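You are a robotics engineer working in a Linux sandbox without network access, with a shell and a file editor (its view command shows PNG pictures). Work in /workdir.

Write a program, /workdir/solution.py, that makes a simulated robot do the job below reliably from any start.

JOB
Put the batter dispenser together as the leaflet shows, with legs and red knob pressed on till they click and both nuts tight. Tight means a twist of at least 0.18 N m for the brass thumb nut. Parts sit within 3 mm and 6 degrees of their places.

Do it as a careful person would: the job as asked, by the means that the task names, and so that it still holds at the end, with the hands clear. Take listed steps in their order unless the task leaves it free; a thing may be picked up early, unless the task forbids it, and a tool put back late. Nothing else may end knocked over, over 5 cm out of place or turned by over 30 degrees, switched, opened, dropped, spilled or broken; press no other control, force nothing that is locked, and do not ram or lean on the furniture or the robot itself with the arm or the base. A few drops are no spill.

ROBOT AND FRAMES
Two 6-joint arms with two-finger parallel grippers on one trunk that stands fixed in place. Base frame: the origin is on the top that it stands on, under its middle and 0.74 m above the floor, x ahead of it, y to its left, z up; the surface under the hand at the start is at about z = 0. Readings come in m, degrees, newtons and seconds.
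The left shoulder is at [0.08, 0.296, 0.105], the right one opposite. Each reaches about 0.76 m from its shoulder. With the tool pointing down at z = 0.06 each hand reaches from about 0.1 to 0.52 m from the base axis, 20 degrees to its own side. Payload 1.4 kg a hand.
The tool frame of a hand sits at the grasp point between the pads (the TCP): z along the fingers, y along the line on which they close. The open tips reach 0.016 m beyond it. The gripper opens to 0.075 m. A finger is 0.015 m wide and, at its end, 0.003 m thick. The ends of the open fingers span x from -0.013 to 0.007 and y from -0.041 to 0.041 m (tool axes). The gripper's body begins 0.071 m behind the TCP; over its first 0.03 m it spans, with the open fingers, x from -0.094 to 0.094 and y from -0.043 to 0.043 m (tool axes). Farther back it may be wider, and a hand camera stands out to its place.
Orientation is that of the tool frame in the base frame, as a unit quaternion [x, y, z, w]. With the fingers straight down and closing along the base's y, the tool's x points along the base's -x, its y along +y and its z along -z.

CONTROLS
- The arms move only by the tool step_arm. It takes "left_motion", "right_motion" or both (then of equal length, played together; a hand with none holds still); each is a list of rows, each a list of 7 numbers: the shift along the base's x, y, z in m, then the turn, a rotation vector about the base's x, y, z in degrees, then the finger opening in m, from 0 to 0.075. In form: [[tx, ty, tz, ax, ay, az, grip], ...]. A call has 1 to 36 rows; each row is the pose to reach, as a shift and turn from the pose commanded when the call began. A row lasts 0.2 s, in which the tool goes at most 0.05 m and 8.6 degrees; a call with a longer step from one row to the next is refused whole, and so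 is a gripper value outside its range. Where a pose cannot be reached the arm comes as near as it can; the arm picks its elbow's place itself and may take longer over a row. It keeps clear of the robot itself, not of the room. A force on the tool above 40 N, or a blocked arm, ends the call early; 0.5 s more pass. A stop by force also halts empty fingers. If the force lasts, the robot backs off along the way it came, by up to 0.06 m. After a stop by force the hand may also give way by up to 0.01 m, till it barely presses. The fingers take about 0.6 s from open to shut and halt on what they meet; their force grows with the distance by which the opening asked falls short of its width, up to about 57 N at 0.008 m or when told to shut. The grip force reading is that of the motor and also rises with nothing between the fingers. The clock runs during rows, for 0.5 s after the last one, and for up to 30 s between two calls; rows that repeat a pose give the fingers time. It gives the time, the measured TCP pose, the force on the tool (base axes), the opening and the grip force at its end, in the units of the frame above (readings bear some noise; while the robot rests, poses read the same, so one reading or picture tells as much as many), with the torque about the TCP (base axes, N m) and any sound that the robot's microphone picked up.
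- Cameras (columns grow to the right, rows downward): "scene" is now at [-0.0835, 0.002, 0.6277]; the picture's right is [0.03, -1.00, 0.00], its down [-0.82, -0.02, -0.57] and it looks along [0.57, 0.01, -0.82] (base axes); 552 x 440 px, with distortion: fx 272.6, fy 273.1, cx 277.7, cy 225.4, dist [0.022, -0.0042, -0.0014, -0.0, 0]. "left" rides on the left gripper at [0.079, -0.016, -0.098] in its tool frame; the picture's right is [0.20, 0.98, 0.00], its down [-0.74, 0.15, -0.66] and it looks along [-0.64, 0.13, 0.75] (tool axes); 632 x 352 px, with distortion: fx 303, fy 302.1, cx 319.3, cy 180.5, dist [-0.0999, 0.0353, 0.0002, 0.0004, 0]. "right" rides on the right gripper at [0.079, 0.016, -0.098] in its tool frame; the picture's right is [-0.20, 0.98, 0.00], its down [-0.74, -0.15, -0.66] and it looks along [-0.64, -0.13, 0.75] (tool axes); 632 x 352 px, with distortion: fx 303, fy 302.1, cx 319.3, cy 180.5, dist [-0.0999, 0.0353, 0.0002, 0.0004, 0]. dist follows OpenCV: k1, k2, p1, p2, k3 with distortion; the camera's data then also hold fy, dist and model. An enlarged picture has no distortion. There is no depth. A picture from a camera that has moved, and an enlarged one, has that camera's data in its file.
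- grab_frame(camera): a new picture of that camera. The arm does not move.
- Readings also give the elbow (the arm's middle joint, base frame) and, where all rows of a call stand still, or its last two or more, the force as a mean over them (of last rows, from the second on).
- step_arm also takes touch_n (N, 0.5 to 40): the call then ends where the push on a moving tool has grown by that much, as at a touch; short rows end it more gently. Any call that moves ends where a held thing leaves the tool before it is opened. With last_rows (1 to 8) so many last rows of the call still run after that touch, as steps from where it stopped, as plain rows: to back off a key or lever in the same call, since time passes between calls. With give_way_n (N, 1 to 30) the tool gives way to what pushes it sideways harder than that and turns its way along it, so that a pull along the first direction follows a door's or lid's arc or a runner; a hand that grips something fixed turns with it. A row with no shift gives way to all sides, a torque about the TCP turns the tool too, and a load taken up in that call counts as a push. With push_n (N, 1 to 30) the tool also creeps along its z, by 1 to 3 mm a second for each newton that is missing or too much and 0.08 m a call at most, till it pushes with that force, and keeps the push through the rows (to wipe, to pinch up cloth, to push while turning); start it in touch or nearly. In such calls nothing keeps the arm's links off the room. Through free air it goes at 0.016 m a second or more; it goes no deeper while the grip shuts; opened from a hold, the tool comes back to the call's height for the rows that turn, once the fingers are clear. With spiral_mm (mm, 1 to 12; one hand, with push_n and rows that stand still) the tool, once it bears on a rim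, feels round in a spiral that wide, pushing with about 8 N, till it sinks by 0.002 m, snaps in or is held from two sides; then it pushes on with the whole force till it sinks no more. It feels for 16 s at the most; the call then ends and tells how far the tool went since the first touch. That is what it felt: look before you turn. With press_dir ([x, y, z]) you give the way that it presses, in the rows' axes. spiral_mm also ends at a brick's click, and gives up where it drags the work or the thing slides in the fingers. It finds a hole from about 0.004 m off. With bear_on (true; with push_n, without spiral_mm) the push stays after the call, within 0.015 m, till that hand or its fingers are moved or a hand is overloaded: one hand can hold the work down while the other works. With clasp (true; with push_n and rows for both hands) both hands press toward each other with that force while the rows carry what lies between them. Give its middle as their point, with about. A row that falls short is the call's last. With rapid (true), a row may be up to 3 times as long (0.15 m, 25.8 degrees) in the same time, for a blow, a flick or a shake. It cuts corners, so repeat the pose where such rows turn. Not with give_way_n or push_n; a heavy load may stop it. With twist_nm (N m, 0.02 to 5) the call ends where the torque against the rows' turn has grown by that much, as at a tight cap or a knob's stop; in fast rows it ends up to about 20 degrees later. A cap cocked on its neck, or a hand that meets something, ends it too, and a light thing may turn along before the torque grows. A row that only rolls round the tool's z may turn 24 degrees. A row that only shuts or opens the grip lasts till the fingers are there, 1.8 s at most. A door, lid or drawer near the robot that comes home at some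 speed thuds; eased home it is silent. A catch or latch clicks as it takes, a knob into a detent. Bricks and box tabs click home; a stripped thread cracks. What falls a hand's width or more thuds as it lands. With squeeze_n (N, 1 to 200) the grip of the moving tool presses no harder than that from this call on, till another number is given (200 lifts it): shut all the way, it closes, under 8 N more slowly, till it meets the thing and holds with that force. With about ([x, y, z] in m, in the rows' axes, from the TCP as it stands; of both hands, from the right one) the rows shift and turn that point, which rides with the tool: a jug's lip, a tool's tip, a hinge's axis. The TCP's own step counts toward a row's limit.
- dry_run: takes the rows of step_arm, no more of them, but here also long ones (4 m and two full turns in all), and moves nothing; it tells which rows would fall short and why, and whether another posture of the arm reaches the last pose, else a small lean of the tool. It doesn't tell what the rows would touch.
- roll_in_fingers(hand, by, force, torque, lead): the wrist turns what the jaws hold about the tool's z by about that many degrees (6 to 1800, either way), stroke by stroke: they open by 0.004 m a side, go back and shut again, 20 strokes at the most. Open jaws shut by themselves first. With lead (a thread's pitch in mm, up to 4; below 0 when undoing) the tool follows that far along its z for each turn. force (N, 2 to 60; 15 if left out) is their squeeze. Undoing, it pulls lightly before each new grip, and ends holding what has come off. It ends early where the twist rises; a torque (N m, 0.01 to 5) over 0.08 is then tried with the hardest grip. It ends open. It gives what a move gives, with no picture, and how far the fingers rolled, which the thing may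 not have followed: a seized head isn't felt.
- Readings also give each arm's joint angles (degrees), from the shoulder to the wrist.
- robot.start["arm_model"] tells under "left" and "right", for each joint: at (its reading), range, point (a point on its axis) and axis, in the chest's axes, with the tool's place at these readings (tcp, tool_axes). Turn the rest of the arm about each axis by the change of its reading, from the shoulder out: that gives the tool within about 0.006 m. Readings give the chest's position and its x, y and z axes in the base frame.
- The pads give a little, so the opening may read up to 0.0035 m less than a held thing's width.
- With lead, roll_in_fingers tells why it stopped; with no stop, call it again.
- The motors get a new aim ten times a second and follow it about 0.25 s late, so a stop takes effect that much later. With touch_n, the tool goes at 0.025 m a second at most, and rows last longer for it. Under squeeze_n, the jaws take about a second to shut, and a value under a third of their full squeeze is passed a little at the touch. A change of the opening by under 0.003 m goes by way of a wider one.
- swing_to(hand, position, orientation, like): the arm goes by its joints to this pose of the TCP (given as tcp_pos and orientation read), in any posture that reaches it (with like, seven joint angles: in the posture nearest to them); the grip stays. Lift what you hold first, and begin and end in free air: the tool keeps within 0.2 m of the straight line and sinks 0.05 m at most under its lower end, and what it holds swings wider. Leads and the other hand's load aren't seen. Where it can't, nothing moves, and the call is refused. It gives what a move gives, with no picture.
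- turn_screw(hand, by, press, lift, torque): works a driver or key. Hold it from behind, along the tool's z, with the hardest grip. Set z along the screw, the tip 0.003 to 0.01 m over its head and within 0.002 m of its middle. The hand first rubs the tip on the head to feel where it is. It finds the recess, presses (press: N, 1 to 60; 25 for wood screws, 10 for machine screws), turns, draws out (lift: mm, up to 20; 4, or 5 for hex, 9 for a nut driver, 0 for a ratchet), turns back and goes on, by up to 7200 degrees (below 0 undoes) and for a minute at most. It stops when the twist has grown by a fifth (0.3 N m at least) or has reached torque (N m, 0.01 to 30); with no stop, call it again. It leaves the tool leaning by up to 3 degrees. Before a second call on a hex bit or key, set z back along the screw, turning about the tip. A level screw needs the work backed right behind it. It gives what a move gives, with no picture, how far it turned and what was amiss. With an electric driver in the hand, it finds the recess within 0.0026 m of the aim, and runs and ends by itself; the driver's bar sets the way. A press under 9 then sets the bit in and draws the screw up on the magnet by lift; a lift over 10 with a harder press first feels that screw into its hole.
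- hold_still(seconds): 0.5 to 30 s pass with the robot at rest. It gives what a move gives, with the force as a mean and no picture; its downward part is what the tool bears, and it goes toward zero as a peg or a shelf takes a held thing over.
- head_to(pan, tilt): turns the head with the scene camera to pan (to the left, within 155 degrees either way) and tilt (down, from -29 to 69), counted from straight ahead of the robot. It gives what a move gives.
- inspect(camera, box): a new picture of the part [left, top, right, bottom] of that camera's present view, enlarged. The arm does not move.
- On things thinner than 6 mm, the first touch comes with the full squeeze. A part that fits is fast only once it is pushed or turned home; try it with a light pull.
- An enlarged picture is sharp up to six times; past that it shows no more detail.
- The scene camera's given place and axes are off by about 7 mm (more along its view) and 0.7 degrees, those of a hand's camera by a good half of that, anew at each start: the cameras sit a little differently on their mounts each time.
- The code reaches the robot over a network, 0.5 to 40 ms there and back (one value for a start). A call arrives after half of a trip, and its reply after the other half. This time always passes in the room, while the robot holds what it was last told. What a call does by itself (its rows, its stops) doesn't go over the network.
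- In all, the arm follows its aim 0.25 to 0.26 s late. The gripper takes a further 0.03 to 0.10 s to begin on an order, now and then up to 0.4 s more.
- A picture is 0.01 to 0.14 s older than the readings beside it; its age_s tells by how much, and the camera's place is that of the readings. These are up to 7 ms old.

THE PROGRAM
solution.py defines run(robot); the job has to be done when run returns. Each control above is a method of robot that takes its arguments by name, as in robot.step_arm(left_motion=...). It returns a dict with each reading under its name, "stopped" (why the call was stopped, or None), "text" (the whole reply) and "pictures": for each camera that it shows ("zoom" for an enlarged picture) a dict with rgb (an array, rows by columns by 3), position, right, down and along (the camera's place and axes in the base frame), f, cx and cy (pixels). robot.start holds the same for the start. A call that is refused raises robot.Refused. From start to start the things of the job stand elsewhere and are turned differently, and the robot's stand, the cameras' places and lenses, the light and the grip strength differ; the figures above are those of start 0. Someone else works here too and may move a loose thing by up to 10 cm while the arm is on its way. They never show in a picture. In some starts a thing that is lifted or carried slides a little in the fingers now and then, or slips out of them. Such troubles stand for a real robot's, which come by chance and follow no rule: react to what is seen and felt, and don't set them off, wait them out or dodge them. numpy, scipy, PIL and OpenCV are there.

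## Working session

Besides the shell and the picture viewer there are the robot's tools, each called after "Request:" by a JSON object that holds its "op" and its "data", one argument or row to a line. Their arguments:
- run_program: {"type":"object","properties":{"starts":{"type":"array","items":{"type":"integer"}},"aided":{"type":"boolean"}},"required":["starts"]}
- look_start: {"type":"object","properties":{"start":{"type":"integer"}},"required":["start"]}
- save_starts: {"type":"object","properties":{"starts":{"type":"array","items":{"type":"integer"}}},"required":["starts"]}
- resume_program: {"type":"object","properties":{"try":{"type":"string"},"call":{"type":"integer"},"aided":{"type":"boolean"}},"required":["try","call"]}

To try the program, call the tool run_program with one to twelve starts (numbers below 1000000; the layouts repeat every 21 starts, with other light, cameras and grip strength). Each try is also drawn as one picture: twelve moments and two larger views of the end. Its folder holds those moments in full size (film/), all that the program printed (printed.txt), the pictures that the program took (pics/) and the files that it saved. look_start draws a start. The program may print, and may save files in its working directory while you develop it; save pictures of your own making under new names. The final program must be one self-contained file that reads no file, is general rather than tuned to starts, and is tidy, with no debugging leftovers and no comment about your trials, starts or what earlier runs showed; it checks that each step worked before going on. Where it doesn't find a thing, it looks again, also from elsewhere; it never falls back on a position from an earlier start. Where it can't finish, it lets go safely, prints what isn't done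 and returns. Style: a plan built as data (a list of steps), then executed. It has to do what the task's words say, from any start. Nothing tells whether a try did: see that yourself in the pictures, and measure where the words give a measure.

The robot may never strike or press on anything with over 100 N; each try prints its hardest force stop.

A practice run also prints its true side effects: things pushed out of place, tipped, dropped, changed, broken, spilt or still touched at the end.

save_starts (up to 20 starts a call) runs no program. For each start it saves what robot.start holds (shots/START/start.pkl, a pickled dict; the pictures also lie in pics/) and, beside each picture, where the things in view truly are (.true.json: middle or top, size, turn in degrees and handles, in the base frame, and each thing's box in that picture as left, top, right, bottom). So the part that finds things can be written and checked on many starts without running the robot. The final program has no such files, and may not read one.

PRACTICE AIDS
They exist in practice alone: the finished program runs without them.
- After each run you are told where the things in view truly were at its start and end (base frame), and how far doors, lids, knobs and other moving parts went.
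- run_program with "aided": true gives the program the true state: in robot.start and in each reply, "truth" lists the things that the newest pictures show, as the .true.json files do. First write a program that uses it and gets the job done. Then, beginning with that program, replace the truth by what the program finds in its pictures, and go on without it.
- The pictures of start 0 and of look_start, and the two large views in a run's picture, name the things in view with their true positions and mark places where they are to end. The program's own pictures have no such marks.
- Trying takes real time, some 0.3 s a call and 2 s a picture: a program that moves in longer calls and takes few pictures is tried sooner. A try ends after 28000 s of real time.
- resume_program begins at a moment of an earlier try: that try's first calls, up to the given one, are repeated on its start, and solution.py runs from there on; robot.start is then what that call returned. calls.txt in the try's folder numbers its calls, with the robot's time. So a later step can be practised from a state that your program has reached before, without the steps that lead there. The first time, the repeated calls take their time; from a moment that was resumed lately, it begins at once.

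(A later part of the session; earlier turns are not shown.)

```bash
cd /workdir && cat src/90_plan.py; cat dev/e8.py dev/tfun.py dev/hook.py
```

```text
# ---------------------------------------------------------------- the job

# Where the parts belong, in the base's frame (millimetres, and a turn).
PLACES = {
    "base": [(0, 0, 0, 0)], "cup": [(0, 0, 10.4, 0)], "leg": [(*s, 12, 0) for s in SOCKETS],
    "ring": [(0, 0, 129.3, 0)], "funnel": [(0, 0, 66.3, 0)], "plunger": [(0, 0, 71.6, 0)],
    "bar": [(0, 0, 181.3, 90)], "nut": [(*s, 191.4 + THREAD / MM, 0) for s in STUDS], "knob": [(0, 0, 209.6, 0)],
}
# How a part is set in: what it sits on, the heights over its place at which it meets that and from
# which it is lowered, the things to aim by, the width and height of the view that shows them, how
# many millimetres beyond its place the soft arm aims, push by push, and whether it clicks.
Seat = namedtuple("Seat", "on entries drop anchors width lift pushes clicks")
LIGHT, FIRM = (2, 8), (3, 10)
SEATS = {
    "cup": Seat("base", (0.005,), 0.03, ("base",), 0.17, 0.005, LIGHT, False),
    "leg": Seat("base", (0.012,), 0.038, ("base", "cup"), 0.15, 0.022, FIRM, True),
    "ring": Seat("base", (0.012,), 0.035, ("base", "cup", "leg"), 0.24, -0.018, LIGHT, False),
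    "funnel": Seat("ring", (0.015,), 0.085, ("ring",), 0.22, 0.085, LIGHT, False),
    "plunger": Seat("funnel", (0.018,), 0.125, ("funnel",), 0.2, 0.11, LIGHT, False),
    "bar": Seat("funnel", (0.038, 0.023), 0.056, ("funnel", "plunger"), 0.17, 0.018, LIGHT, False),
    "nut": Seat("funnel", (0.0057,), 0.026, ("funnel", "plunger", "bar"), 0.1, -0.002, (1,), False),
    "knob": Seat("plunger", (0.01,), 0.03, ("funnel", "plunger", "bar", "nut"), 0.14, 0.0, FIRM, True),
}
STANDS = {
    "funnel": Seat("rest", (0.015,), 0.09, ("rest",), 0.22, 0.085, LIGHT, False),
    "leg": Seat("block", (0.012,), 0.038, ("block",), 0.25, 0.012, LIGHT, False),
    "plunger": Seat("block", (0.018,), 0.042, ("block",), 0.25, 0.018, LIGHT, False),
}
# Poses on a stand in which a part can be left for a while; small parts can be gripped more aslant from there.
PERCHES = {"funnel": turned(pose(), range(0, 360, 15)), "leg": LEGS_IN_BLOCK, "plunger": [PLUNGER_IN_BLOCK],
           **dict.fromkeys(("nut", "knob"), [pose([x, 0, 0.022]) for x in (-0.048, 0, 0.048)])}
FREE_SPOTS = list(product(np.arange(0.14, 0.56, 0.05), np.arange(-0.24, 0.25, 0.06)))
MEETINGS = [pose(p, rz(yaw)) for p in product((0.24, 0.32, 0.4), (-0.16, -0.08, 0, 0.08, 0.16), (0.13, 0.19, 0.25))
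            for yaw in (70, 90, 110)]
GOOD_HOLD = 0.3


def places(kind):
    return [pose(np.array(p[:3]) * MM, rz(p[3])) for p in PLACES[kind]]


def upright(T):
    return pose(T[:3, 3], rz(heading(T[:3, 0])))


class Job:
    def __init__(self, robot):
        self.rig = Rig(robot)
        self.table = Table(self.rig)
        self.survey = Survey(self.table)
        self.noted = set()

    def count(self, what):
        """How many there are by now of what a step of the plan brings about."""
        if what == "calibrated arm":
            return sum(bool(arm.records) for arm in self.rig.arms)
        if what == "tight nut":
            return sum(nut.tight for nut in self.table.all("nut", True))
        return len(self.table.all(what, True)) + (what in self.noted)

    def holder(self):
        return next((arm for arm in self.rig.arms if arm.held), None)

    def know(self, *kinds):
        """Makes sure that the base and a loose thing of each of the kinds are where the table has them."""
        def lacking():
            return self.survey.missing(["base"]) + [k for k in kinds if not self.loose(k)]

        for arm in self.rig.arms:
            arm.local = pose()
        self.survey.glance()
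        if lacking():
            self.survey.update(["base", *kinds])
        if lacking():
            raise Setback(f"can't find the {lacking()[0]}")

    def loose(self, kind):
        return [t for t in self.table.all(kind, False) if t.sure]

    def goals(self, kind):
        """The places that are still open for a part; of a leg's, the one farthest from the block."""
        table, on = self.table, SEATS[kind].on
        under = table.all(on, True)[0].T @ inv(places(on)[0])
        goals = [upright(under @ T) for T in places(kind)]
        goals = [g for g in goals if all(norm(g[:3, 3] - t.T[:3, 3]) > 0.03 for t in table.all(kind, True))]
        if kind == "leg":
            start = shoulder(np.sign(table.all("block")[0].T[1, 3]))
            return [max(goals, key=lambda g: norm(g[:3, 3] - start))]
        return goals

    def built(self):
        """The dispenser as it will stand, up to the plunger."""
        base = self.table.all("base")[0].T
        return [Thing(kind, base @ T, True) for kind in ("leg", "ring", "funnel", "plunger") for T in places(kind)]

    def roomy(self, thing, poses, others):
        """The poses, at most 30, in which a part has most room."""
        points = np.array([apply(T, skin(thing.kind)) for T in poses])
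        room = gaps(np.pad(points, ((0, 0), (0, 0), (0, 1))), others + FEET).min(1)
        order = np.argsort(-room - self.table.random.uniform(0, 0.01, len(room)))
        return [poses[i] for i in order if room[i] > 0.02][:30]

    def spots(self, thing):
        """Poses in which a part can be left for a while, on the table and on its stand."""
        table, found = self.table, []
        if thing.kind not in STANDS:
            yaws = (0,) if thing.kind in ROUND_PARTS else (0, 45, 90, 135)
            others = table.solids([thing]) + [s for t in self.built() for s in t.solids()]
            found += self.roomy(thing, [pose([x, y, 0], rz(yaw)) for x, y in FREE_SPOTS for yaw in yaws], others)
        for stand in table.all(RIDES_ON.get(thing.kind, "block")) if thing.kind in PERCHES else ():
            found += self.roomy(thing, [stand.T @ T for T in PERCHES[thing.kind]], table.solids([thing, stand]))
        return found

    @contextmanager
    def foreseeing(self):
        """For the time being, the table holds the dispenser as it will stand."""
        now, built = self.table.things, self.built()
        self.table.things = [t for t in now if all(t.kind != part.kind for part in built)] + built
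        try:
            yield
        finally:
            self.table.things = now

    def hold_for(self, thing, start, goal=None, drop=None):
        sites = [Site(start, HANDLING[thing.kind].lift)]
        if goal is not None:
            sites.append(Site(goal, drop or SEATS[thing.kind].drop))
        return best_hold(self.table, thing, sites, self.rig.arms)

    def choose(self, kind):
        """The part, hold and goal that serve best for the next part of a kind."""
        options = [(thing, self.hold_for(thing, thing.T, goal), goal)
                   for goal in self.goals(kind) for thing in self.loose(kind)]
        return max(options, key=lambda o: o[1].merit)

    def reachable(self, arm, poses, drop):
        """The one of some poses, turned as suits best, to which the part can be taken as it is held."""
        turns = HANDLING[arm.held.kind].turns
        merits = np.array([rate(self.table, arm, arm.held, Site(T, drop), [inv(arm.grip)], turns)[0] for T in poses])
        if len(poses) and merits.max() > 0:
            i, j = np.unravel_index(merits.argmax(), merits.shape)
            return poses[i] @ pose(R=rz(turns[j]))
        return None

    def fetch(self, thing, hold):
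        table, arm = self.table, hold.arm
        grasp = pose(R=rz(hold.turns[0])) @ hold.grasp
        table.park(self.rig.other(arm))
        hover(table, arm, thing, grasp)
        self.survey.glance()
        close_in(table, arm, thing, grasp)
        grip(table, arm, thing, grasp)
        arm.shift(raised(arm.tool(), HANDLING[thing.kind].lift + 0.006))

    def views(self, cameras, goal, seat):
        anchors = [t for kind in seat.anchors for t in self.table.all(kind, kind not in RIDES_ON.values())]
        return anchored(self.table, cameras, anchors, goal[:3, 3] + UP * seat.lift, seat.width)

    def watch(self, arm, goal, seat, poses):
        """Posts the other arm beside a goal; returns a function that takes anchored views of the goal."""
        watcher = post_watcher(self.table, arm, goal[:3, 3] + UP * (seat.lift + 0.006), poses)
        return lambda: self.views([*watcher, arm, self.rig.head], goal, seat)

    def set_in(self, arm, goal, seat):
        """Carries the held part to its goal, sets it in by sight, and measures where it has come to rest."""
        table, thing, end = self.table, arm.held, goal @ inv(arm.grip)
        table.reach(arm, raised(end, seat.drop))
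        look = self.watch(arm, goal, seat, [arm.tool(), end, end @ BACK_OFF])
        try:
            for _ in range(4):
                if insert(table, arm, goal, seat, look):
                    break
                withdraw(arm, goal, seat.entries[0] + 0.016)
            else:
                raise Setback(f"the {thing.kind} doesn't go home")
        except Setback:
            withdraw(arm, goal, seat.drop)
            raise
        release(arm)
        thing.T, thing.fitted = goal, seat is SEATS[thing.kind]
        found = goal if seat.clicks else find_standing(table, thing, look())
        if found is None:
            thing.fitted = thing.sure = False
            raise Setback(f"the {thing.kind} has not stayed in its place")
        if misplaced(found, goal, 1.5):
            thing.T, thing.fitted = found, False
            raise Setback(f"the {thing.kind} doesn't sit right")
        if thing.kind in ("cup", "ring", "funnel"):
            thing.T = found

    def set_aside(self, arm, spots=None):
        """Leaves the held part on its stand or on the table."""
        thing, stand = arm.held, STANDS.get(arm.held.kind)
        if stand:
            self.know(stand.on)
        spot = self.reachable(arm, spots or self.spots(thing), stand.drop if stand else 0.025)
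        if spot is None:
            raise Setback(f"no room to put the {thing.kind} down")
        if stand:
            self.set_in(arm, spot, stand)
            self.table.miss(thing)
        else:
            self.table.reach(arm, raised(spot, 0.025) @ inv(arm.grip))
            lay_down(arm, spot)

    def put_by(self, thing, onward):
        """Moves a part to a spot that suits what comes next, as rated by `onward`; tells whether there is one."""
        lift, options = HANDLING[thing.kind].lift, []
        for spot in self.spots(thing):
            merit = onward(spot)
            if merit > 0:
                hold = self.hold_for(thing, thing.T, spot, lift)
                options.append((min(hold.merit, merit), hold, spot))
                if options[-1][0] > 0.6:
                    break
        merit, hold, spot = max(options, key=lambda o: o[0], default=(0, None, None))
        if merit > 0:
            self.fetch(thing, hold)
            if thing.kind in STANDS:
                spot = min(self.spots(thing), key=lambda T: norm(T - spot), default=spot)
            self.set_aside(hold.arm, [spot])
        return merit > 0

    def turn_over(self, thing):
        """Gives a fallen part a quarter turn toward standing upright."""
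        hold = self.hold_for(thing, thing.T)
        if not hold.arm:
            raise Setback(f"no way to take the {thing.kind}")
        self.fetch(thing, hold)
        spots = [T for spot in self.spots(thing)[:10] for T in turned(spot, range(0, 360, 45))]
        self.set_aside(hold.arm, [T @ FALLEN[thing.kind].tipped for T in spots])
        thing.sure = False

    def hand_over(self, bar, goal):
        """Gets the bar into a hand that leans farther than it could over the table, by way of the other hand."""
        table, end = self.table, Site(goal, SEATS["bar"].drop)
        taker = best_hold(table, bar, [end], self.rig.arms, TAKING).arm or self.rig.arms[0]
        giver = self.rig.other(taker)

        def giving(*poses):
            return best_hold(table, bar, [Site(T, 0.02) for T in poses], [giver], GIVING)

        def taking(T):
            return best_hold(table, bar, [Site(T, 0.02), end], [taker], TAKING)

        meeting = max(self.roomy(bar, MEETINGS, table.solids([bar])),
                      key=lambda T: min(giving(T).merit, taking(T).merit))
        if taking(meeting).arm and giving(bar.T, meeting).merit < GOOD_HOLD:
            self.put_by(bar, lambda T: giving(T, meeting).merit)
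        hold = giving(bar.T, meeting)
        if not hold.arm or not taking(meeting).arm:
            raise Setback("no way to carry the bar")
        self.fetch(bar, hold)
        table.reach(giver, meeting @ pose(R=rz(hold.turns[1])) @ hold.grasp)
        hold = taking(giver.tool() @ giver.grip)
        if not hold.arm:
            raise Setback("no way to take the bar over")
        take_over(table, giver, hold)
        table.park(giver)

    def recover(self):
        """After a setback, notes what has left the fingers and frees an arm that has fallen short."""
        for arm in self.rig.arms:
            if arm.held and not holds(arm, arm.held.kind):
                self.table.lose(arm)
            if arm.balked:
                with suppress(*TROUBLE):
                    arm.retreat()

    def give_up(self):
        """Puts down what is held and takes the hands away, as far as that can be done."""
        for way in (self.set_aside, self.set_aside, lambda arm: lay_down(arm, None)):
            with suppress(*TROUBLE):
                self.recover()
                if self.holder():
                    way(self.holder())
        for arm in self.rig.arms:
            with suppress(*TROUBLE):
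                self.table.park(arm)

    # ---- the steps of the plan

    def get_ready(self, _):
        if not self.table.things:
            for arm in self.rig.arms:
                rise(arm)
        self.survey.update(["base"])
        self.know()
        for arm in self.rig.arms:
            if not arm.records:
                calibrate(self.table, arm)

    def make_room(self, what):
        """Moves small parts that could not be taken up once the dispenser stands beside them."""
        if self.holder():
            self.set_aside(self.holder())
        for kind in ("bar", "nut", "knob"):
            self.know()
            if self.survey.missing([kind]):
                self.survey.update([kind])
            for thing in self.loose(kind):
                def later(T):
                    with self.foreseeing():
                        return self.hold_for(thing, T).merit

                if later(thing.T) < min(0.8, self.hold_for(thing, thing.T).merit - 0.2):
                    self.put_by(thing, later)
        self.noted.add(what)

    def fit(self, kind):
        """Fetches a part, by way of a spot where it is gripped anew if need be, and sets it in."""
        if not self.holder():
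            self.know(kind)
            for thing in self.loose(kind):
                if thing.kind in FALLEN:
                    return self.turn_over(thing)
            thing, hold, goal = self.choose(kind)
            if hold.merit < GOOD_HOLD and self.put_by(thing, lambda T: self.hold_for(thing, T, goal).merit):
                self.know(kind)
                thing, hold, goal = self.choose(kind)
            if hold.merit < GOOD_HOLD and kind == "bar":
                self.hand_over(thing, goal)
            elif hold.arm:
                self.fetch(thing, hold)
            else:
                raise Setback(f"no way to carry the {kind}")
        arm = self.holder()
        self.know()
        goal = self.reachable(arm, self.goals(kind), SEATS[kind].drop) if arm.held.kind == kind else None
        if goal is None:
            self.set_aside(arm)
            raise Setback(f"the {kind} has to be gripped anew")
        self.set_in(arm, goal, SEATS[kind])

    def tighten(self, _):
        """Screws down the nut that sits loose on its stud, and checks that it has come down on the bar."""
        table = self.table
        self.know()
        nut = next(t for t in table.all("nut", True) if not t.tight)
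        nut.T, top = pose(nut.T[:3, 3]), table.all("bar")[0].T[2, 3] + 0.01
        arm, grasp, swing = widest_swing(table, nut, pose(np.r_[nut.T[:2, 3], top]))
        table.park(self.rig.other(arm))
        hover(table, arm, nut, grasp)
        if find_standing(table, nut, self.views([arm, self.rig.head], nut.T, SEATS["nut"])) is None:
            nut.fitted = nut.sure = False
            raise Setback("the nut has left its stud")
        close_in(table, arm, nut, grasp)
        try:
            screw_down(table, arm, nut, grasp, swing)
        finally:
            let_go(arm, "nut")
        seated = pose(np.r_[nut.T[:2, 3], top])
        nut.T = raised(seated, 1.5 * MM)
        found = find_standing(table, nut, self.watch(arm, nut.T, SEATS["nut"], [arm.tool()])())
        if found is None or misplaced(found, seated, 0.8):
            nut.T[2, 3] = (nut.T if found is None else found)[2, 3]
            raise Setback("the nut has not come down on the bar")
        nut.T, nut.tight = seated, True

    def stand_back(self, what):
        for arm in self.rig.arms:
            self.table.park(arm)
        self.noted.add(what)


# A step is done once there are `count` of `what`.
Step = namedtuple("Step", "title action what count")
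PLAN = [
    Step("find the base and calibrate the arms", Job.get_ready, "calibrated arm", 2),
    Step("set the cup into its seat", Job.fit, "cup", 1),
    Step("clear the room round the base", Job.make_room, "room", 1),
    *[Step(f"press in leg {n}", Job.fit, "leg", n) for n in (1, 2, 3)],
    Step("lay the ring on the legs", Job.fit, "ring", 1),
    Step("hang the funnel in the ring", Job.fit, "funnel", 1),
    Step("stand the plunger in the funnel", Job.fit, "plunger", 1),
    Step("lay the bar over plunger and studs", Job.fit, "bar", 1),
    Step("set nut 1 on its stud", Job.fit, "nut", 1),
    Step("tighten nut 1", Job.tighten, "tight nut", 1),
    Step("set nut 2 on its stud", Job.fit, "nut", 2),
    Step("tighten nut 2", Job.tighten, "tight nut", 2),
    Step("press on the knob", Job.fit, "knob", 1),
    Step("take the hands away", Job.stand_back, "hands clear", 1),
]
ATTEMPTS = 10


def run(robot):
    """Takes the first step that is not done, again and again; after a setback it looks and tries anew."""
    job, attempts = Job(robot), Counter()
    while left := [step for step in PLAN if job.count(step.what) < step.count]:
        step = left[0]
        attempts[step] += 1
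        if attempts[step] > ATTEMPTS:
            job.give_up()
            print("Not done:", "; ".join(step.title for step in left))
            return
        try:
            step.action(job, step.what)
        except TROUBLE as setback:
            print(f"{step.title}: {setback}")
            job.recover()
    print("The dispenser is assembled.")
_fl = core.find_leaning
def fl(view, point, blockers):
    t = time.time(); s = _fl(view, point, blockers); name, _ = snap(view, SHAPES['funnel'], s.T, blockers, f'LEAN {s.score:.2f}')
    log('   lean', name, f1(apply(s.T, [.044, 0, .07]) * 1e3, 0), round(lean(s.T)), round(heading(s.T[:3, 0])), f'{time.time() - t:.0f}s', 'TRUE', DEV.get('ft'))
    pickle.dump((cv2.imencode('.png', view.rgb)[1], view.T, view.f, view.centre, point, blockers, DEV.get('ft')), open(f"ov/{DEV['n']:03d}.lean", 'wb'))
    return s
core.find_leaning = fl
def truth_of(job, name):
    for pan in (0, -35, 35):
        job.rig.head.turn(pan); t = [x for x in job.rig.state.get('truth') or [] if x['name'] == name]
        if t: return t[0]['centre'], t[0].get('tilt', 0), t[0]['yaw']
def drop(job, arm, kind, goal, rows):
    table = job.table; q = arm.solve(goal)
    if slack(q) < 0: q = parked(arm)
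    arm.aim = arm.read; send = arm.send
    def cut(poses, **k):
        poses = poses[:rows]; return send(poses, [0.0] * (len(poses) - 2) + [min(OPEN, HANDLING[kind].opening + 0.01)] * 2)
    arm.send = cut
    try: arm.follow(table.route(arm, q), 0.7)
    finally: del arm.send
    T = arm.tool() @ arm.grip; log('DROPPED', kind, f1(T[:3, 3] * 1e3, 0), round(lean(T)))
    job.rig.call('hold_still', seconds=2.0); arm.jaws(0.0); job.recover()
def run(robot):
    job = Job(robot); table = job.table; play(job, 1); rng = np.random.default_rng(int(abs(table.all('base')[0].T[0, 3]) * 1e6))
    for n in range(3):
        try:
            job.know('funnel'); thing = job.loose('funnel')[0]
            goal = upright(table.all('base')[0].T @ places('funnel')[0]); hold = job.hold_for(thing, thing.T, goal)
            if not hold.arm: hold = job.hold_for(thing, thing.T); hold = hold._replace(turns=hold.turns * 2)
            job.fetch(thing, hold); drop(job, hold.arm, 'funnel', raised(goal @ hold.grasp, 0.085), int(rng.integers(6, 11)))
            DEV['ft'] = truth_of(job, 'batter funnel'); log('TRUTH', DEV['ft']); checkpoint(job, f'd{n}')
        except TROUBLE as e: print('drop', n, e); job.recover(); continue
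        for k in range(4):
            try:
                if not job.holder():
                    job.know('funnel'); thing = job.loose('funnel')[0]
                    if len(table.group(thing)) > 1 and lean(thing.T) < .1: print(n, DEV['ft'][1], 'in rest', k); break
                    if not job.put_by(thing, lambda T: 1): print(n, DEV['ft'], 'no hold'); return
                else: job.set_aside(job.holder())
            except TROUBLE as e:
                print(n, DEV['ft'][1], str(e)[:60]); job.recover()
                if "can't find" in str(e): return
        else: return
        if job.rig.state['time_s'] > 480: return
from u import *
import core
from PIL import Image
def jview(f):
    j=json.load(open(f+'.json')); j['rgb']=np.array(Image.open(f+'.png').convert('RGB')); return View(j,camera_pose(j))
def zoom(v,point,width):
    c=apply(inv(v.T),point); uv=v.pixel(c); k=440/(width*v.f/c[2])
    M=np.array([[k,0,276-k*uv[0]],[0,k,220-k*uv[1]]]); ce=M@np.r_[v.centre,1]
    return View(dict(rgb=cv2.warpAffine(v.rgb,M,(552,440),flags=cv2.INTER_CUBIC,borderMode=cv2.BORDER_REPLICATE),f=v.f*k,cx=ce[0],cy=ce[1]),v.T)
V=[]
for d in sorted(glob.glob('/workdir/runs/033*'))[1:]:
    L=pickle.load(open(d+'/after_funnel.pkl','rb')); p=L[0]
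    tr=[x for q in L for x in q[5]]; f=next(x for x in tr if x['name']=='batter funnel')
    V.append((View(dict(rgb=cv2.imdecode(p[1],1),f=p[3],cx=p[4][0],cy=p[4][1]),p[2]),f,[truepose(x) for x in {x['name']:x for x in tr if x['name'] in ('funnel rest','dispenser base')}.values()]))
f=dict(centre=[.362,-.268,.035],yaw=-168,tilt=56); o=[('rest',pose([.303,-.211,0]))]
V+=[(jview('/workdir/runs/045_start117/pics/331_zoom'),f,o),(jview('/workdir/runs/045_start117/pics/335_zoom'),f,o)]
ims=[]
for v,f,o in V:
    B=[s for k,T in o for s in moved(SHAPES[k],T)]
    bare=bare_table(v,FEET); like,_=likeness(v,MARKS['funnel'],bare)
    like[norm(GRID-f['centre'][:2],axis=2)>.13]=0; i,j=np.unravel_index(like.argmax(),like.shape); p=np.r_[GRID[i,j],.005]
    z=zoom(v,p,.32); t=time.time(); T,s=find_leaning(z,p,B)
    print(f"{like.max():.2f} hidden {hidden(p,v.T[:3,3],B)} {s:.2f} {time.time()-t:.0f}s",apply(T,[.044,0,.07])*1e3,round(lean(T)),round(heading(T[:3,0])),'true',f['centre'],f['tilt'],f['yaw'])
    ims.append(draw(z,[(SHAPES['funnel'],T)],B,label=f'{s:.2f}'))
mont(ims,4,sc=.72)
# ---- development hook
import os, pickle, time
np.set_printoptions(precision=2, suppress=True, linewidth=170)
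DEV = dict(calls=0, n=0, rig=None, tag='')
os.makedirs('ov', exist_ok=True)
LOG = open('log.txt', 'w')
def log(*a): print(f"[{DEV['calls']} {DEV['rig'].state['time_s']:.0f}s]", *a, file=LOG, flush=True)
def mm(d): return np.r_[np.asarray(d)[:3] * 1e3, np.asarray(d)[3:]]
def kindof(solids):
    if solids and solids[0].__class__ is Hull and len(solids) > 1 and not any(solids is v for v in SHAPES.values()): return f'grp{len(solids)}'
    for k, v in SHAPES.items():
        if solids is v: return k
    return f'{len(solids)}solids'
_call = Rig.call
def call(self, control, **a):
    DEV['rig'] = self; r = _call(self, control, **a); DEV['calls'] += 1
    if control == 'inspect': DEV['cam'] = a['camera']
    extra = {k: v for k, v in r.items() if not k.startswith(('left_', 'right_', 'chest', 'head pan')) and k not in ('pictures', 'text', 'truth', 'time_s', 'stopped', 'stops so far') and 'joints allow' not in k and 'it has an f' not in k}
    if r.get('truth'): DEV.setdefault('truth', {})[DEV['calls']] = r['truth']
    if extra or r['stopped']: log('   reply', control, r['stopped'], extra)
    return r
Rig.call = call
_locate = View.locate
def snap(view, solids, T, blockers, label):
    DEV['n'] += 1
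    im = (255 * (view.rgb[..., ::-1] / 255) ** .75).astype(np.uint8).copy()
    e = view.outline(solids, T, blockers)
    if len(e.point):
        uv, n, _ = view.project(e, T); d, q = view.match(uv, n, e.dark, 2)
        for p, a, b in zip(uv, d, q):
            x, y = int(p[0]), int(p[1]); im[y:y + 2, x:x + 2] = (0, 255, 0) if b > .3 and abs(a) < 1.2 else (0, 0, 255)
    name = f"{DEV['n']:03d} {getattr(view, 'cam', '?')} {kindof(solids)} {label}"
    cv2.putText(im, name, (3, 16), 0, .55, (0, 255, 255), 2); cv2.imwrite(f"ov/{DEV['n']:03d}.jpg", im)
    return name, e
def locate(self, solids, guesses, cover, reach, blockers=(), tries=3):
    s = _locate(self, solids, guesses, cover, reach, blockers, tries)
    name, e = snap(self, solids, s.T, blockers, f'{s.score:.2f}')
    c = e.point.mean(0) if len(e.point) else np.zeros(3)
    log('   see', name, len(e.point), f1(mm(between(guesses[0] @ pose(c), s.T @ pose(c)))))
    pickle.dump((cv2.imencode('.png', self.rgb)[1], self.T, self.f, self.centre, solids, guesses, cover, reach, blockers, tries, s), open(f"ov/{DEV['n']:03d}.pkl", 'wb')) if DEV.get('keep') else 0
    return s
View.locate = locate
def checkpoint(job, name):
    rig = job.rig; robot, rig.robot = rig.robot, None; pics = rig.state.pop('pictures', None)
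    pickle.dump((job, DEV['calls'], DEV['n']), open(f'{name}.pkl', 'wb')); rig.robot = robot; log('checkpoint', name, DEV['calls'])
def restore(robot, path):
    job, DEV['calls'], DEV['n'] = pickle.load(open(path, 'rb')); job.rig.robot = robot; job.rig.state.update(robot.start); DEV['rig'] = job.rig
    return job
def f1(v, n=1): return '(' + ' '.join(f'{x:.{n}f}' for x in v) + ')'
def st(arm):
    g = DEV.get('goal'); d = f1(mm(between(g, arm.tool() @ arm.grip))) if g is not None and arm.held else ''
    return f"{d} F{f1(arm.value('wrist_force'))} M{f1(arm.value('ft_torque'), 2)} a-r{f1(mm(between(arm.read, arm.aim))[:3])} w{arm.value('gripper_width') * 1e3:.1f}"
def wrapfn(name, before=None, after=None, owner=core):
    f = getattr(owner, name)
    def g(*a, **k):
        b = before(*a, **k) if before else None
        r = f(*a, **k)
        if after: after(r, b, *a, **k)
        return r
    setattr(owner, name, g)
    if owner is core: globals()[name] = g
def setgoal(g): DEV['goal'] = g
wrapfn('send', after=lambda r, b, arm, poses, *a, **k: log('  mv', len(poses), st(arm)) if DEV.get('goal') is not None else 0, owner=Arm)
wrapfn('line_up', before=lambda t, arm, goal, *a: setgoal(goal))
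wrapfn('release', before=lambda arm: setgoal(None))
wrapfn('measure', before=lambda t, arm, *a: arm.grip, after=lambda r, b, t, arm, *a: log('measured', r, st(arm).split('F')[0], 'slid', f1(mm(between(b, arm.grip))), 'local', f1(mm(between(inv(arm.local) @ arm.tool(), arm.tool())))))
wrapfn('fetch', before=lambda j, th, h: log('HOLD', th.kind, f'{h.merit:.2f}', h.arm.name, f'{tilt_of(h.grasp):.0f}', h.turns, f1(th.T[:3, 3] * 1e3, 0)),
       after=lambda r, b, j, th, h: log('picked', st(h.arm), 'off', f1(mm(between(inv(pose(R=rz(h.turns[0])) @ h.grasp), h.arm.grip)))), owner=Job)
wrapfn('put_by', before=lambda j, th, *a: log('PUTBY', th.kind), after=lambda r, b, j, th, *a: log('put by', r, f1(th.T[:3, 3] * 1e3, 0)), owner=Job)
wrapfn('take_over', before=lambda t, g, h: log('TAKEOVER', h.arm.name, f'{h.merit:.2f} {tilt_of(h.grasp):.0f}'), after=lambda r, b, t, g, h: log('taken', st(h.arm)))
wrapfn('widest_swing', after=lambda r, b, *a: log('SWING', r[0].name, r[2], round(90 - lean(r[1]) + 90)))
wrapfn('miss', before=lambda t, th: log('MISS', th.kind), owner=Table)
wrapfn('follow', after=lambda r, b, arm, *a, **k: log('stroke', r, st(arm)) if 'twist_nm' in k else 0, owner=Arm)
_init = Setback.__init__
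def sinit(self, *a): _init(self, *a); log('SETBACK', *a); setgoal(None); pickle.dump(DEV.get('truth'), open('truth.pkl', 'wb'))
Setback.__init__ = sinit
wrapfn('find_standing', after=lambda r, b, t, th, *a: log('placed', None if r is None else f1(mm(between(th.T, r)))))
wrapfn('enter', after=lambda r, b, arm, g, e: log('entered', r, f'{(height(arm, g) - e) * 1e3:.1f}'))
_look = Camera.look
def look(self, *a):
    v = _look(self, *a); v.cam = self.name; return v
Camera.look = look
def play(job, last=99):
    DEV['keep'] = 1; DEV['rig'] = job.rig; attempts = Counter()
    while left := [step for step in PLAN[:last] if job.count(step.what) < step.count]:
        step = left[0]; i = PLAN.index(step); attempts[step] += 1
        if attempts[step] == 1: log('STEP', i, step.title)
        if attempts[step] > ATTEMPTS: print('FAILED', i); checkpoint(job, 'fail'); job.give_up(); return
        try: step.action(job, step.what); checkpoint(job, f's{i}')
        except TROUBLE as e: print(i, str(e)[:70]); import traceback; log(traceback.format_exc()) if not isinstance(e, Setback) else 0; job.recover(); checkpoint(job, f'x{DEV["calls"]}')
    print('DONE')
def resume(robot, path):
    job = restore(robot, '/workdir/runs/' + path + '.pkl')
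    for a in job.rig.arms: a.read = a.reading()
    for t in job.table.things: t.__dict__.setdefault('part', t.kind); t.__dict__.setdefault('strayed', False)
    for a in job.rig.arms: a.__dict__.setdefault('trail', []); a.__dict__.setdefault('balked', False)
    return job
```

```bash
cd /workdir && for s in 6 4 19; do echo == $s; cat runs/046_start$s/printed.txt | head -20; grep -E "DROPPED|TRUTH|lean|SETBACK|HOLD|MISS|PUTBY|put by" runs/046_start$s/log.txt | cut -c1-170 | head -60; done
```

```text
== 6
DONE
0 14 in rest 1
drop 1 the funnel is not where it was
drop 2 the funnel is not where it was
[59 83s] HOLD funnel 1.05 right 49 [0, 0] (484 -103 0)
[78 110s] DROPPED funnel (457 -2 157) 4
[80 114s] MISS rest
[80 114s] SETBACK the rest is not where it was
[81 114s] TRUTH ([0.472, -0.176, 0.071], 14, -93.0)
[87 119s]    lean 038 scene funnel LEAN 0.23 (80 -475 29) 55 -20 50s TRUE ([0.472, -0.176, 0.071], 14, -93.0)
[90 129s]    lean 039 scene funnel LEAN 0.15 (363 472 22) 54 -54 48s TRUE ([0.472, -0.176, 0.071], 14, -93.0)
[91 129s]    lean 040 scene funnel LEAN 0.11 (329 565 69) 39 126 33s TRUE ([0.472, -0.176, 0.071], 14, -93.0)
[92 129s]    lean 041 scene funnel LEAN 0.19 (411 520 30) 40 -7 36s TRUE ([0.472, -0.176, 0.071], 14, -93.0)
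[93 129s]    lean 042 scene funnel LEAN 0.19 (366 437 69) 38 -107 33s TRUE ([0.472, -0.176, 0.071], 14, -93.0)
[99 168s]    lean 043 scene funnel LEAN 0.60 (489 -179 58) 14 -93 27s TRUE ([0.472, -0.176, 0.071], 14, -93.0)
[99 168s] PUTBY funnel
[99 168s] HOLD funnel 1.12 right 28 [0, 0] (500 -121 -0)
[144 234s] MISS funnel
[144 234s] SETBACK the funnel is not where it was
[144 234s] put by True (475 -138 -0)
[148 234s] HOLD funnel 0.94 right 60 [0, 0] (471 -140 0)
[157 257s] MISS funnel
[157 257s] SETBACK the funnel is not where it was
[160 257s] HOLD funnel 0.94 right 60 [0, 0] (460 -131 0)
[168 273s] MISS funnel
[168 273s] SETBACK the funnel is not where it was
== 4
DONE
0 56 in rest 1
1 15 the funnel is not where it was
1 15 in rest 2
2 56 in rest 1
[59 82s] HOLD funnel 1.12 right 34 [0, 0] (513 -142 0)
[78 110s] DROPPED funnel (522 -238 284) 34
[80 114s] MISS rest
[80 114s] SETBACK the rest is not where it was
[81 114s] TRUTH ([0.43, -0.326, 0.035], 56, -106.0)
[85 114s]    lean 038 scene funnel LEAN 0.69 (429 -314 34) 56 -106 54s TRUE ([0.43, -0.326, 0.035], 56, -106.0)
[85 114s] PUTBY funnel
[85 114s] HOLD funnel 1.06 right 34 [0, 0] (498 -276 9)
[127 186s] MISS funnel
[127 186s] SETBACK the funnel is not where it was
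[127 186s] put by True (506 -145 -1)
[131 186s] HOLD funnel 1.12 right 34 [0, 0] (505 -144 0)
[146 218s] DROPPED funnel (523 -214 206) 19
[148 222s] MISS rest
[148 222s] SETBACK the rest is not where it was
[149 222s] TRUTH ([0.475, -0.15, 0.07], 15, -171.0)
[153 222s]    lean 073 scene funnel LEAN 0.17 (389 587 17) 76 137 33s TRUE ([0.475, -0.15, 0.07], 15, -171.0)
[154 222s]    lean 074 scene funnel LEAN 0.17 (316 586 79) 56 173 35s TRUE ([0.475, -0.15, 0.07], 15, -171.0)
[155 222s]    lean 075 scene funnel LEAN 0.16 (316 587 79) 55 173 34s TRUE ([0.475, -0.15, 0.07], 15, -171.0)
[156 222s]    lean 076 scene funnel LEAN 0.16 (420 556 99) 78 -35 22s TRUE ([0.475, -0.15, 0.07], 15, -171.0)
[157 222s]    lean 077 scene funnel LEAN 0.17 (417 562 24) 77 -26 25s TRUE ([0.475, -0.15, 0.07], 15, -171.0)
[158 222s]    lean 078 scene funnel LEAN 0.16 (316 586 79) 55 173 27s TRUE ([0.475, -0.15, 0.07], 15, -171.0)
[163 274s]    lean 079 scene funnel LEAN 0.17 (316 586 80) 56 174 24s TRUE ([0.475, -0.15, 0.07], 15, -171.0)
[164 274s]    lean 080 scene funnel LEAN 0.16 (317 586 80) 56 174 26s TRUE ([0.475, -0.15, 0.07], 15, -171.0)
[165 274s]    lean 081 scene funnel LEAN 0.17 (308 587 79) 51 165 23s TRUE ([0.475, -0.15, 0.07], 15, -171.0)
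[166 274s]    lean 082 scene funnel LEAN 0.15 (421 562 27) 77 -23 27s TRUE ([0.475, -0.15, 0.07], 15, -171.0)
[167 274s]    lean 083 scene funnel LEAN 0.17 (420 557 99) 77 -34 23s TRUE ([0.475, -0.15, 0.07], 15, -171.0)
[168 274s]    lean 084 scene funnel LEAN 0.15 (420 556 99) 77 -32 23s TRUE ([0.475, -0.15, 0.07], 15, -171.0)
[173 328s]    lean 085 scene funnel LEAN 0.63 (494 -143 57) 15 -171 24s TRUE ([0.475, -0.15, 0.07], 15, -171.0)
[173 328s] PUTBY funnel
[173 328s] HOLD funnel 1.12 right 28 [0, 0] (552 -127 -0)
[179 349s] MISS funnel
[179 349s] SETBACK the funnel is not where it was
[182 349s]    lean 089 scene funnel LEAN 0.62 (488 -142 57) 14 -171 15s TRUE ([0.475, -0.15, 0.07], 15, -171.0)
[182 349s] PUTBY funnel
[182 349s] HOLD funnel 1.14 right 28 [0, 0] (545 -126 -0)
[226 415s] MISS funnel
[226 415s] SETBACK the funnel is not where it was
[226 415s] put by True (492 -137 -0)
[230 415s] HOLD funnel 1.12 right 28 [0, 0] (502 -139 0)
[246 449s] DROPPED funnel (522 -243 289) 38
[248 453s] MISS rest
[248 453s] SETBACK the rest is not where it was
[249 453s] TRUTH ([0.489, -0.325, 0.035], 56, -131.0)
[253 453s]    lean 126 scene funnel LEAN 0.68 (488 -312 35) 56 -131 13s TRUE ([0.489, -0.325, 0.035], 56, -131.0)
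[253 453s] PUTBY funnel
[253 453s] HOLD funnel 1.11 right 28 [0, 0] (566 -308 9)
[293 517s] MISS funnel
[293 517s] SETBACK the funnel is not where it was
[293 517s] put by True (500 -131 -1)
== 19
DONE
0 15 the funnel is not where it was
0 15 the funnel is not where it was
0 15 in rest 3
[59 84s] HOLD funnel 1.13 right 28 [0, 0] (439 -160 0)
[73 107s] DROPPED funnel (477 -220 205) 22
[75 111s] MISS rest
[75 111s] SETBACK the rest is not where it was
[76 111s] TRUTH ([0.449, -0.171, 0.071], 15, -77.0)
[80 111s]    lean 038 scene funnel LEAN 0.37 (630 -570 94) 90 144 45s TRUE ([0.449, -0.171, 0.071], 15, -77.0)
[81 111s]    lean 039 scene funnel LEAN 0.26 (622 -564 57) 90 144 43s TRUE ([0.449, -0.171, 0.071], 15, -77.0)
[84 134s]    lean 040 scene funnel LEAN 0.19 (-74 -442 33) 93 86 33s TRUE ([0.449, -0.171, 0.071], 15, -77.0)
[85 134s]    lean 041 scene funnel LEAN 0.17 (-7 -570 27) 55 -100 31s TRUE ([0.449, -0.171, 0.071], 15, -77.0)
[88 151s]    lean 042 scene funnel LEAN 0.39 (283 366 12) 54 1 32s TRUE ([0.449, -0.171, 0.071], 15, -77.0)
[89 151s]    lean 043 scene funnel LEAN 0.40 (283 365 12) 54 1 26s TRUE ([0.449, -0.171, 0.071], 15, -77.0)
[95 170s]    lean 044 scene funnel LEAN 0.25 (622 -564 58) 90 144 23s TRUE ([0.449, -0.171, 0.071], 15, -77.0)
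[96 170s]    lean 045 scene funnel LEAN 0.19 (158 -484 61) 58 99 29s TRUE ([0.449, -0.171, 0.071], 15, -77.0)
[99 186s]    lean 046 scene funnel LEAN 0.00 (-20 -591 24) 45 163 19s TRUE ([0.449, -0.171, 0.071], 15, -77.0)
[102 193s]    lean 047 scene funnel LEAN 0.37 (283 369 12) 54 2 37s TRUE ([0.449, -0.171, 0.071], 15, -77.0)
[103 193s]    lean 048 scene funnel LEAN 0.18 (231 364 84) 56 -179 36s TRUE ([0.449, -0.171, 0.071], 15, -77.0)
[104 193s]    lean 049 scene funnel LEAN 0.33 (235 383 80) 54 139 24s TRUE ([0.449, -0.171, 0.071], 15, -77.0)
[106 193s]    lean 050 scene funnel LEAN 0.42 (472 -192 57) 15 -77 25s TRUE ([0.449, -0.171, 0.071], 15, -77.0)
[107 193s]    lean 051 scene funnel LEAN 0.40 (283 365 12) 54 4 29s TRUE ([0.449, -0.171, 0.071], 15, -77.0)
[110 237s]    lean 052 scene funnel LEAN 0.22 (556 -549 80) 91 -37 24s TRUE ([0.449, -0.171, 0.071], 15, -77.0)
[111 237s]    lean 053 scene funnel LEAN 0.34 (153 -566 56) 62 -94 23s TRUE ([0.449, -0.171, 0.071], 15, -77.0)
[114 255s]    lean 054 scene funnel LEAN 0.33 (235 386 79) 54 137 31s TRUE ([0.449, -0.171, 0.071], 15, -77.0)
[115 255s]    lean 055 scene funnel LEAN 0.33 (240 332 73) 54 -120 24s TRUE ([0.449, -0.171, 0.071], 15, -77.0)
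[116 255s]    lean 056 scene funnel LEAN 0.26 (232 374 83) 54 172 25s TRUE ([0.449, -0.171, 0.071], 15, -77.0)
[117 255s]    lean 057 scene funnel LEAN 0.39 (283 349 12) 54 1 27s TRUE ([0.449, -0.171, 0.071], 15, -77.0)
[120 297s]    lean 058 right funnel LEAN 0.09 (789 157 21) 75 29 18s TRUE ([0.449, -0.171, 0.071], 15, -77.0)
[121 297s]    lean 059 right funnel LEAN 0.20 (254 -152 72) 6 -107 24s TRUE ([0.449, -0.171, 0.071], 15, -77.0)
[122 297s]    lean 060 right funnel LEAN 0.20 (252 -79 63) 9 119 16s TRUE ([0.449, -0.171, 0.071], 15, -77.0)
[127 333s]    lean 061 right funnel LEAN 0.25 (512 -55 73) 27 -114 10s TRUE ([0.449, -0.171, 0.071], 15, -77.0)
[128 333s]    lean 062 right funnel LEAN 0.23 (432 -137 71) 49 80 15s TRUE ([0.449, -0.171, 0.071], 15, -77.0)
[132 355s]    lean 063 right funnel LEAN 0.21 (-41 -535 35) 82 132 19s TRUE ([0.449, -0.171, 0.071], 15, -77.0)
[133 355s]    lean 064 right funnel LEAN 0.20 (33 -610 55) 94 -80 13s TRUE ([0.449, -0.171, 0.071], 15, -77.0)
[134 355s]    lean 065 right funnel LEAN 0.20 (-21 -481 79) 85 45 13s TRUE ([0.449, -0.171, 0.071], 15, -77.0)
[135 355s]    lean 066 right funnel LEAN 0.21 (-63 -524 15) 83 159 12s TRUE ([0.449, -0.171, 0.071], 15, -77.0)
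[139 395s]    lean 067 left funnel LEAN 0.18 (313 654 29) 48 140 9s TRUE ([0.449, -0.171, 0.071], 15, -77.0)
[140 395s]    lean 068 left funnel LEAN 0.11 (284 706 95) 74 -4 12s TRUE ([0.449, -0.171, 0.071], 15, -77.0)
[141 395s]    lean 069 left funnel LEAN 0.26 (90 737 78) 20 -132 11s TRUE ([0.449, -0.171, 0.071], 15, -77.0)
[142 395s]    lean 070 left funnel LEAN 0.38 (216 728 57) 89 -104 11s TRUE ([0.449, -0.171, 0.071], 15, -77.0)
[143 395s]    lean 071 left funnel LEAN 0.25 (55 755 55) 76 -70 10s TRUE ([0.449, -0.171, 0.071], 15, -77.0)
[144 395s]    lean 072 left funnel LEAN 0.27 (90 737 79) 20 -132 12s TRUE ([0.449, -0.171, 0.071], 15, -77.0)
[147 434s]    lean 073 left funnel LEAN 0.32 (222 688 36) 62 -43 8s TRUE ([0.449, -0.171, 0.071], 15, -77.0)
[150 443s]    lean 074 left funnel LEAN 0.24 (234 759 37) 62 133 8s TRUE ([0.449, -0.171, 0.071], 15, -77.0)
[151 443s]    lean 075 left funnel LEAN 0.18 (295 730 99) 77 68 8s TRUE ([0.449, -0.171, 0.071], 15, -77.0)
[152 443s]    lean 076 left funnel LEAN 0.15 (275 698 84) 54 -164 10s TRUE ([0.449, -0.171, 0.071], 15, -77.0)
[153 443s]    lean 077 left funnel LEAN 0.15 (346 669 37) 77 -77 10s TRUE ([0.449, -0.171, 0.071], 15, -77.0)
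[154 443s]    lean 078 left funnel LEAN 0.24 (544 168 44) 27 2 10s TRUE ([0.449, -0.171, 0.071], 15, -77.0)
[157 475s]    lean 079 left funnel LEAN 0.30 (290 718 103) 100 -92 7s TRUE ([0.449, -0.171, 0.071], 15, -77.0)
[158 475s]    lean 080 left funnel LEAN 0.19 (362 736 96) 75 79 10s TRUE ([0.449, -0.171, 0.071], 15, -77.0)
[159 475s]    lean 081 left funnel LEAN 0.17 (358 710 70) 19 162 11s TRUE ([0.449, -0.171, 0.071], 15, -77.0)
[160 475s]    lean 082 left funnel LEAN 0.13 (455 754 50) 64 52 11s TRUE ([0.449, -0.171, 0.071], 15, -77.0)
[163 502s]    lean 083 left funnel LEAN 0.03 (2597 681 80) 17 -3 8s TRUE ([0.449, -0.171, 0.071], 15, -77.0)
[164 502s]    lean 084 left funnel LEAN 0.19 (528 654 84) 91 178 7s TRUE ([0.449, -0.171, 0.071], 15, -77.0)
[165 502s]    lean 085 left funnel LEAN 0.18 (534 654 86) 92 179 10s TRUE ([0.449, -0.171, 0.071], 15, -77.0)
[166 502s]    lean 086 left funnel LEAN 0.12 (462 692 29) 74 15 8s TRUE ([0.449, -0.171, 0.071], 15, -77.0)
[167 502s]    lean 087 left funnel LEAN 0.14 (436 685 42) 75 6 9s TRUE ([0.449, -0.171, 0.071], 15, -77.0)
[168 502s]    lean 088 left funnel LEAN 0.01 (667 722 86) 38 -103 9s TRUE ([0.449, -0.171, 0.071], 15, -77.0)
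[171 538s]    lean 089 left funnel LEAN 0.23 (174 691 17) 92 -34 7s TRUE ([0.449, -0.171, 0.071], 15, -77.0)
[172 538s]    lean 090 left funnel LEAN 0.25 (272 760 102) 97 110 8s TRUE ([0.449, -0.171, 0.071], 15, -77.0)
[173 538s]    lean 091 left funnel LEAN 0.31 (175 316 86) 40 170 10s TRUE ([0.449, -0.171, 0.071], 15, -77.0)
[174 538s]    lean 092 left funnel LEAN 0.30 (175 316 86) 40 170 8s TRUE ([0.449, -0.171, 0.071], 15, -77.0)
```

```bash
cd /workdir && ls runs/046_start*/ov/*.lean | wc -l; cat tools/ov.py; cat dev/u.py; nproc
```

```text
712
import sys,glob,cv2,numpy as np
# ov.py RUN cols scale n1 n2-n3 ... -> v/a.png
d=sorted(glob.glob('/workdir/runs/'+sys.argv[1]+'*'))[-1]; cols,sc=int(sys.argv[2]),float(sys.argv[3]); ns=[]
for a in sys.argv[4:]:
    p=a.split('-'); ns+=range(int(p[0]),int(p[-1])+1)
ims=[cv2.imread(f'{d}/ov/{n:03d}.jpg') for n in ns]; ims=[cv2.resize(i,None,fx=sc,fy=sc,interpolation=cv2.INTER_AREA if sc<1 else cv2.INTER_CUBIC) for i in ims if i is not None]
h=max(i.shape[0] for i in ims); w=max(i.shape[1] for i in ims); M=np.zeros((-(-len(ims)//cols)*h,cols*w,3),np.uint8)
for k,i in enumerate(ims): M[k//cols*h:k//cols*h+i.shape[0],k%cols*w:k%cols*w+i.shape[1]]=i
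cv2.imwrite('/workdir/v/a.png',M)
import sys,pickle,json,glob,time
sys.path.insert(0,'/workdir/dev')
from core import *
np.set_printoptions(precision=2,suppress=True,linewidth=170)
def draw(view,items,blockers=(),sc=1,gamma=.75,label=''):
    im=cv2.resize((255*(view.rgb[...,::-1]/255)**gamma).astype(np.uint8),None,fx=sc,fy=sc,interpolation=cv2.INTER_CUBIC)
    for model,T in items:
        e=view.outline(model,T,blockers)
        if not len(e.point): continue
        uv,n,_=view.project(e,T); d,q=view.match(uv,n,e.dark,2)
        for p,a,b in zip((uv+.5)*sc-.5,d,q):
            x,y=int(round(p[0])),int(round(p[1])); im[y:y+2,x:x+2]=(0,255,0) if b>.3 and abs(a)<1.2 else (0,0,255)
    cv2.putText(im,label,(3,16),0,.55,(0,255,255),1)
    return im
def mont(ims,cols,out='/workdir/v/a.png',sc=1):
    ims=[cv2.resize(i,None,fx=sc,fy=sc,interpolation=cv2.INTER_AREA) for i in ims]
    h=max(i.shape[0] for i in ims); w=max(i.shape[1] for i in ims); M=np.zeros((-(-len(ims)//cols)*h,cols*w,3),np.uint8)
    for k,i in enumerate(ims): M[k//cols*h:k//cols*h+i.shape[0],k%cols*w:k%cols*w+i.shape[1]]=i
    cv2.imwrite(out,M)
def read(r,h): return pose(r[h+'_tcp_pos'],Rotation.from_quat(r[h+'_orientation']).as_matrix())
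KIND={'dispenser base':'base','drip cup':'cup','carrier ring':'ring','batter funnel':'funnel','valve plunger':'plunger','guide bar':'bar','dispenser leg':'leg','brass thumb nut':'nut','red plunger knob':'knob','drying block':'block','funnel rest':'rest','dispenser leaflet':'leaflet'}
OFF={'base':(0,10,12),'cup':(0,0,18),'ring':(1,8,14),'funnel':(44,0,70),'plunger':(0,0,74),'bar':(0,0,5),'leg':(0,0,65),'nut':(0,0,6.5),'knob':(0,0,12.5),'block':(0,0,11),'rest':(0,0,37.5),'leaflet':(0,0,133)}
def truepose(t):
    k=KIND[t['name']]; return k,pose(t['centre'],rz(t['yaw']))@pose(-np.array(OFF[k])*MM)
def surveylog(s):
    L=pickle.load(open(glob.glob(f'/workdir/runs/01[12]_start{s}/log.pkl')[0],'rb'))
    tr={}
    al=[t for l in L for t in l['truth'] or []]+[t for c in ('scene','left','right') for t in json.load(open(f'/workdir/shots/{s}/pics/000_{c}.true.json'))['things']]
    tr=[]
    for t in al:
        if not any(o['name']==t['name'] and norm(np.subtract(o['centre'],t['centre']))<.02 for o in tr): tr.append(t)
    return L,[truepose(t) for t in tr]
LAYOUTS=[s for s in range(20) if s!=13]
class Fake:
    def __init__(s,n): s.start=pickle.load(open(f'/workdir/shots/{n}/start.pkl','rb'))
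def faketable(n):
    rig=Rig(Fake(n)); tb=Table(rig); L,tr=surveylog(n)
    tb.things=[Thing(k,T) for k,T in tr]
    for a in rig.arms: a.read=a.aim=chain(a.side,parked(a))[3]
    tb.all('base')[0].fitted=True
    return rig,tb
2
```

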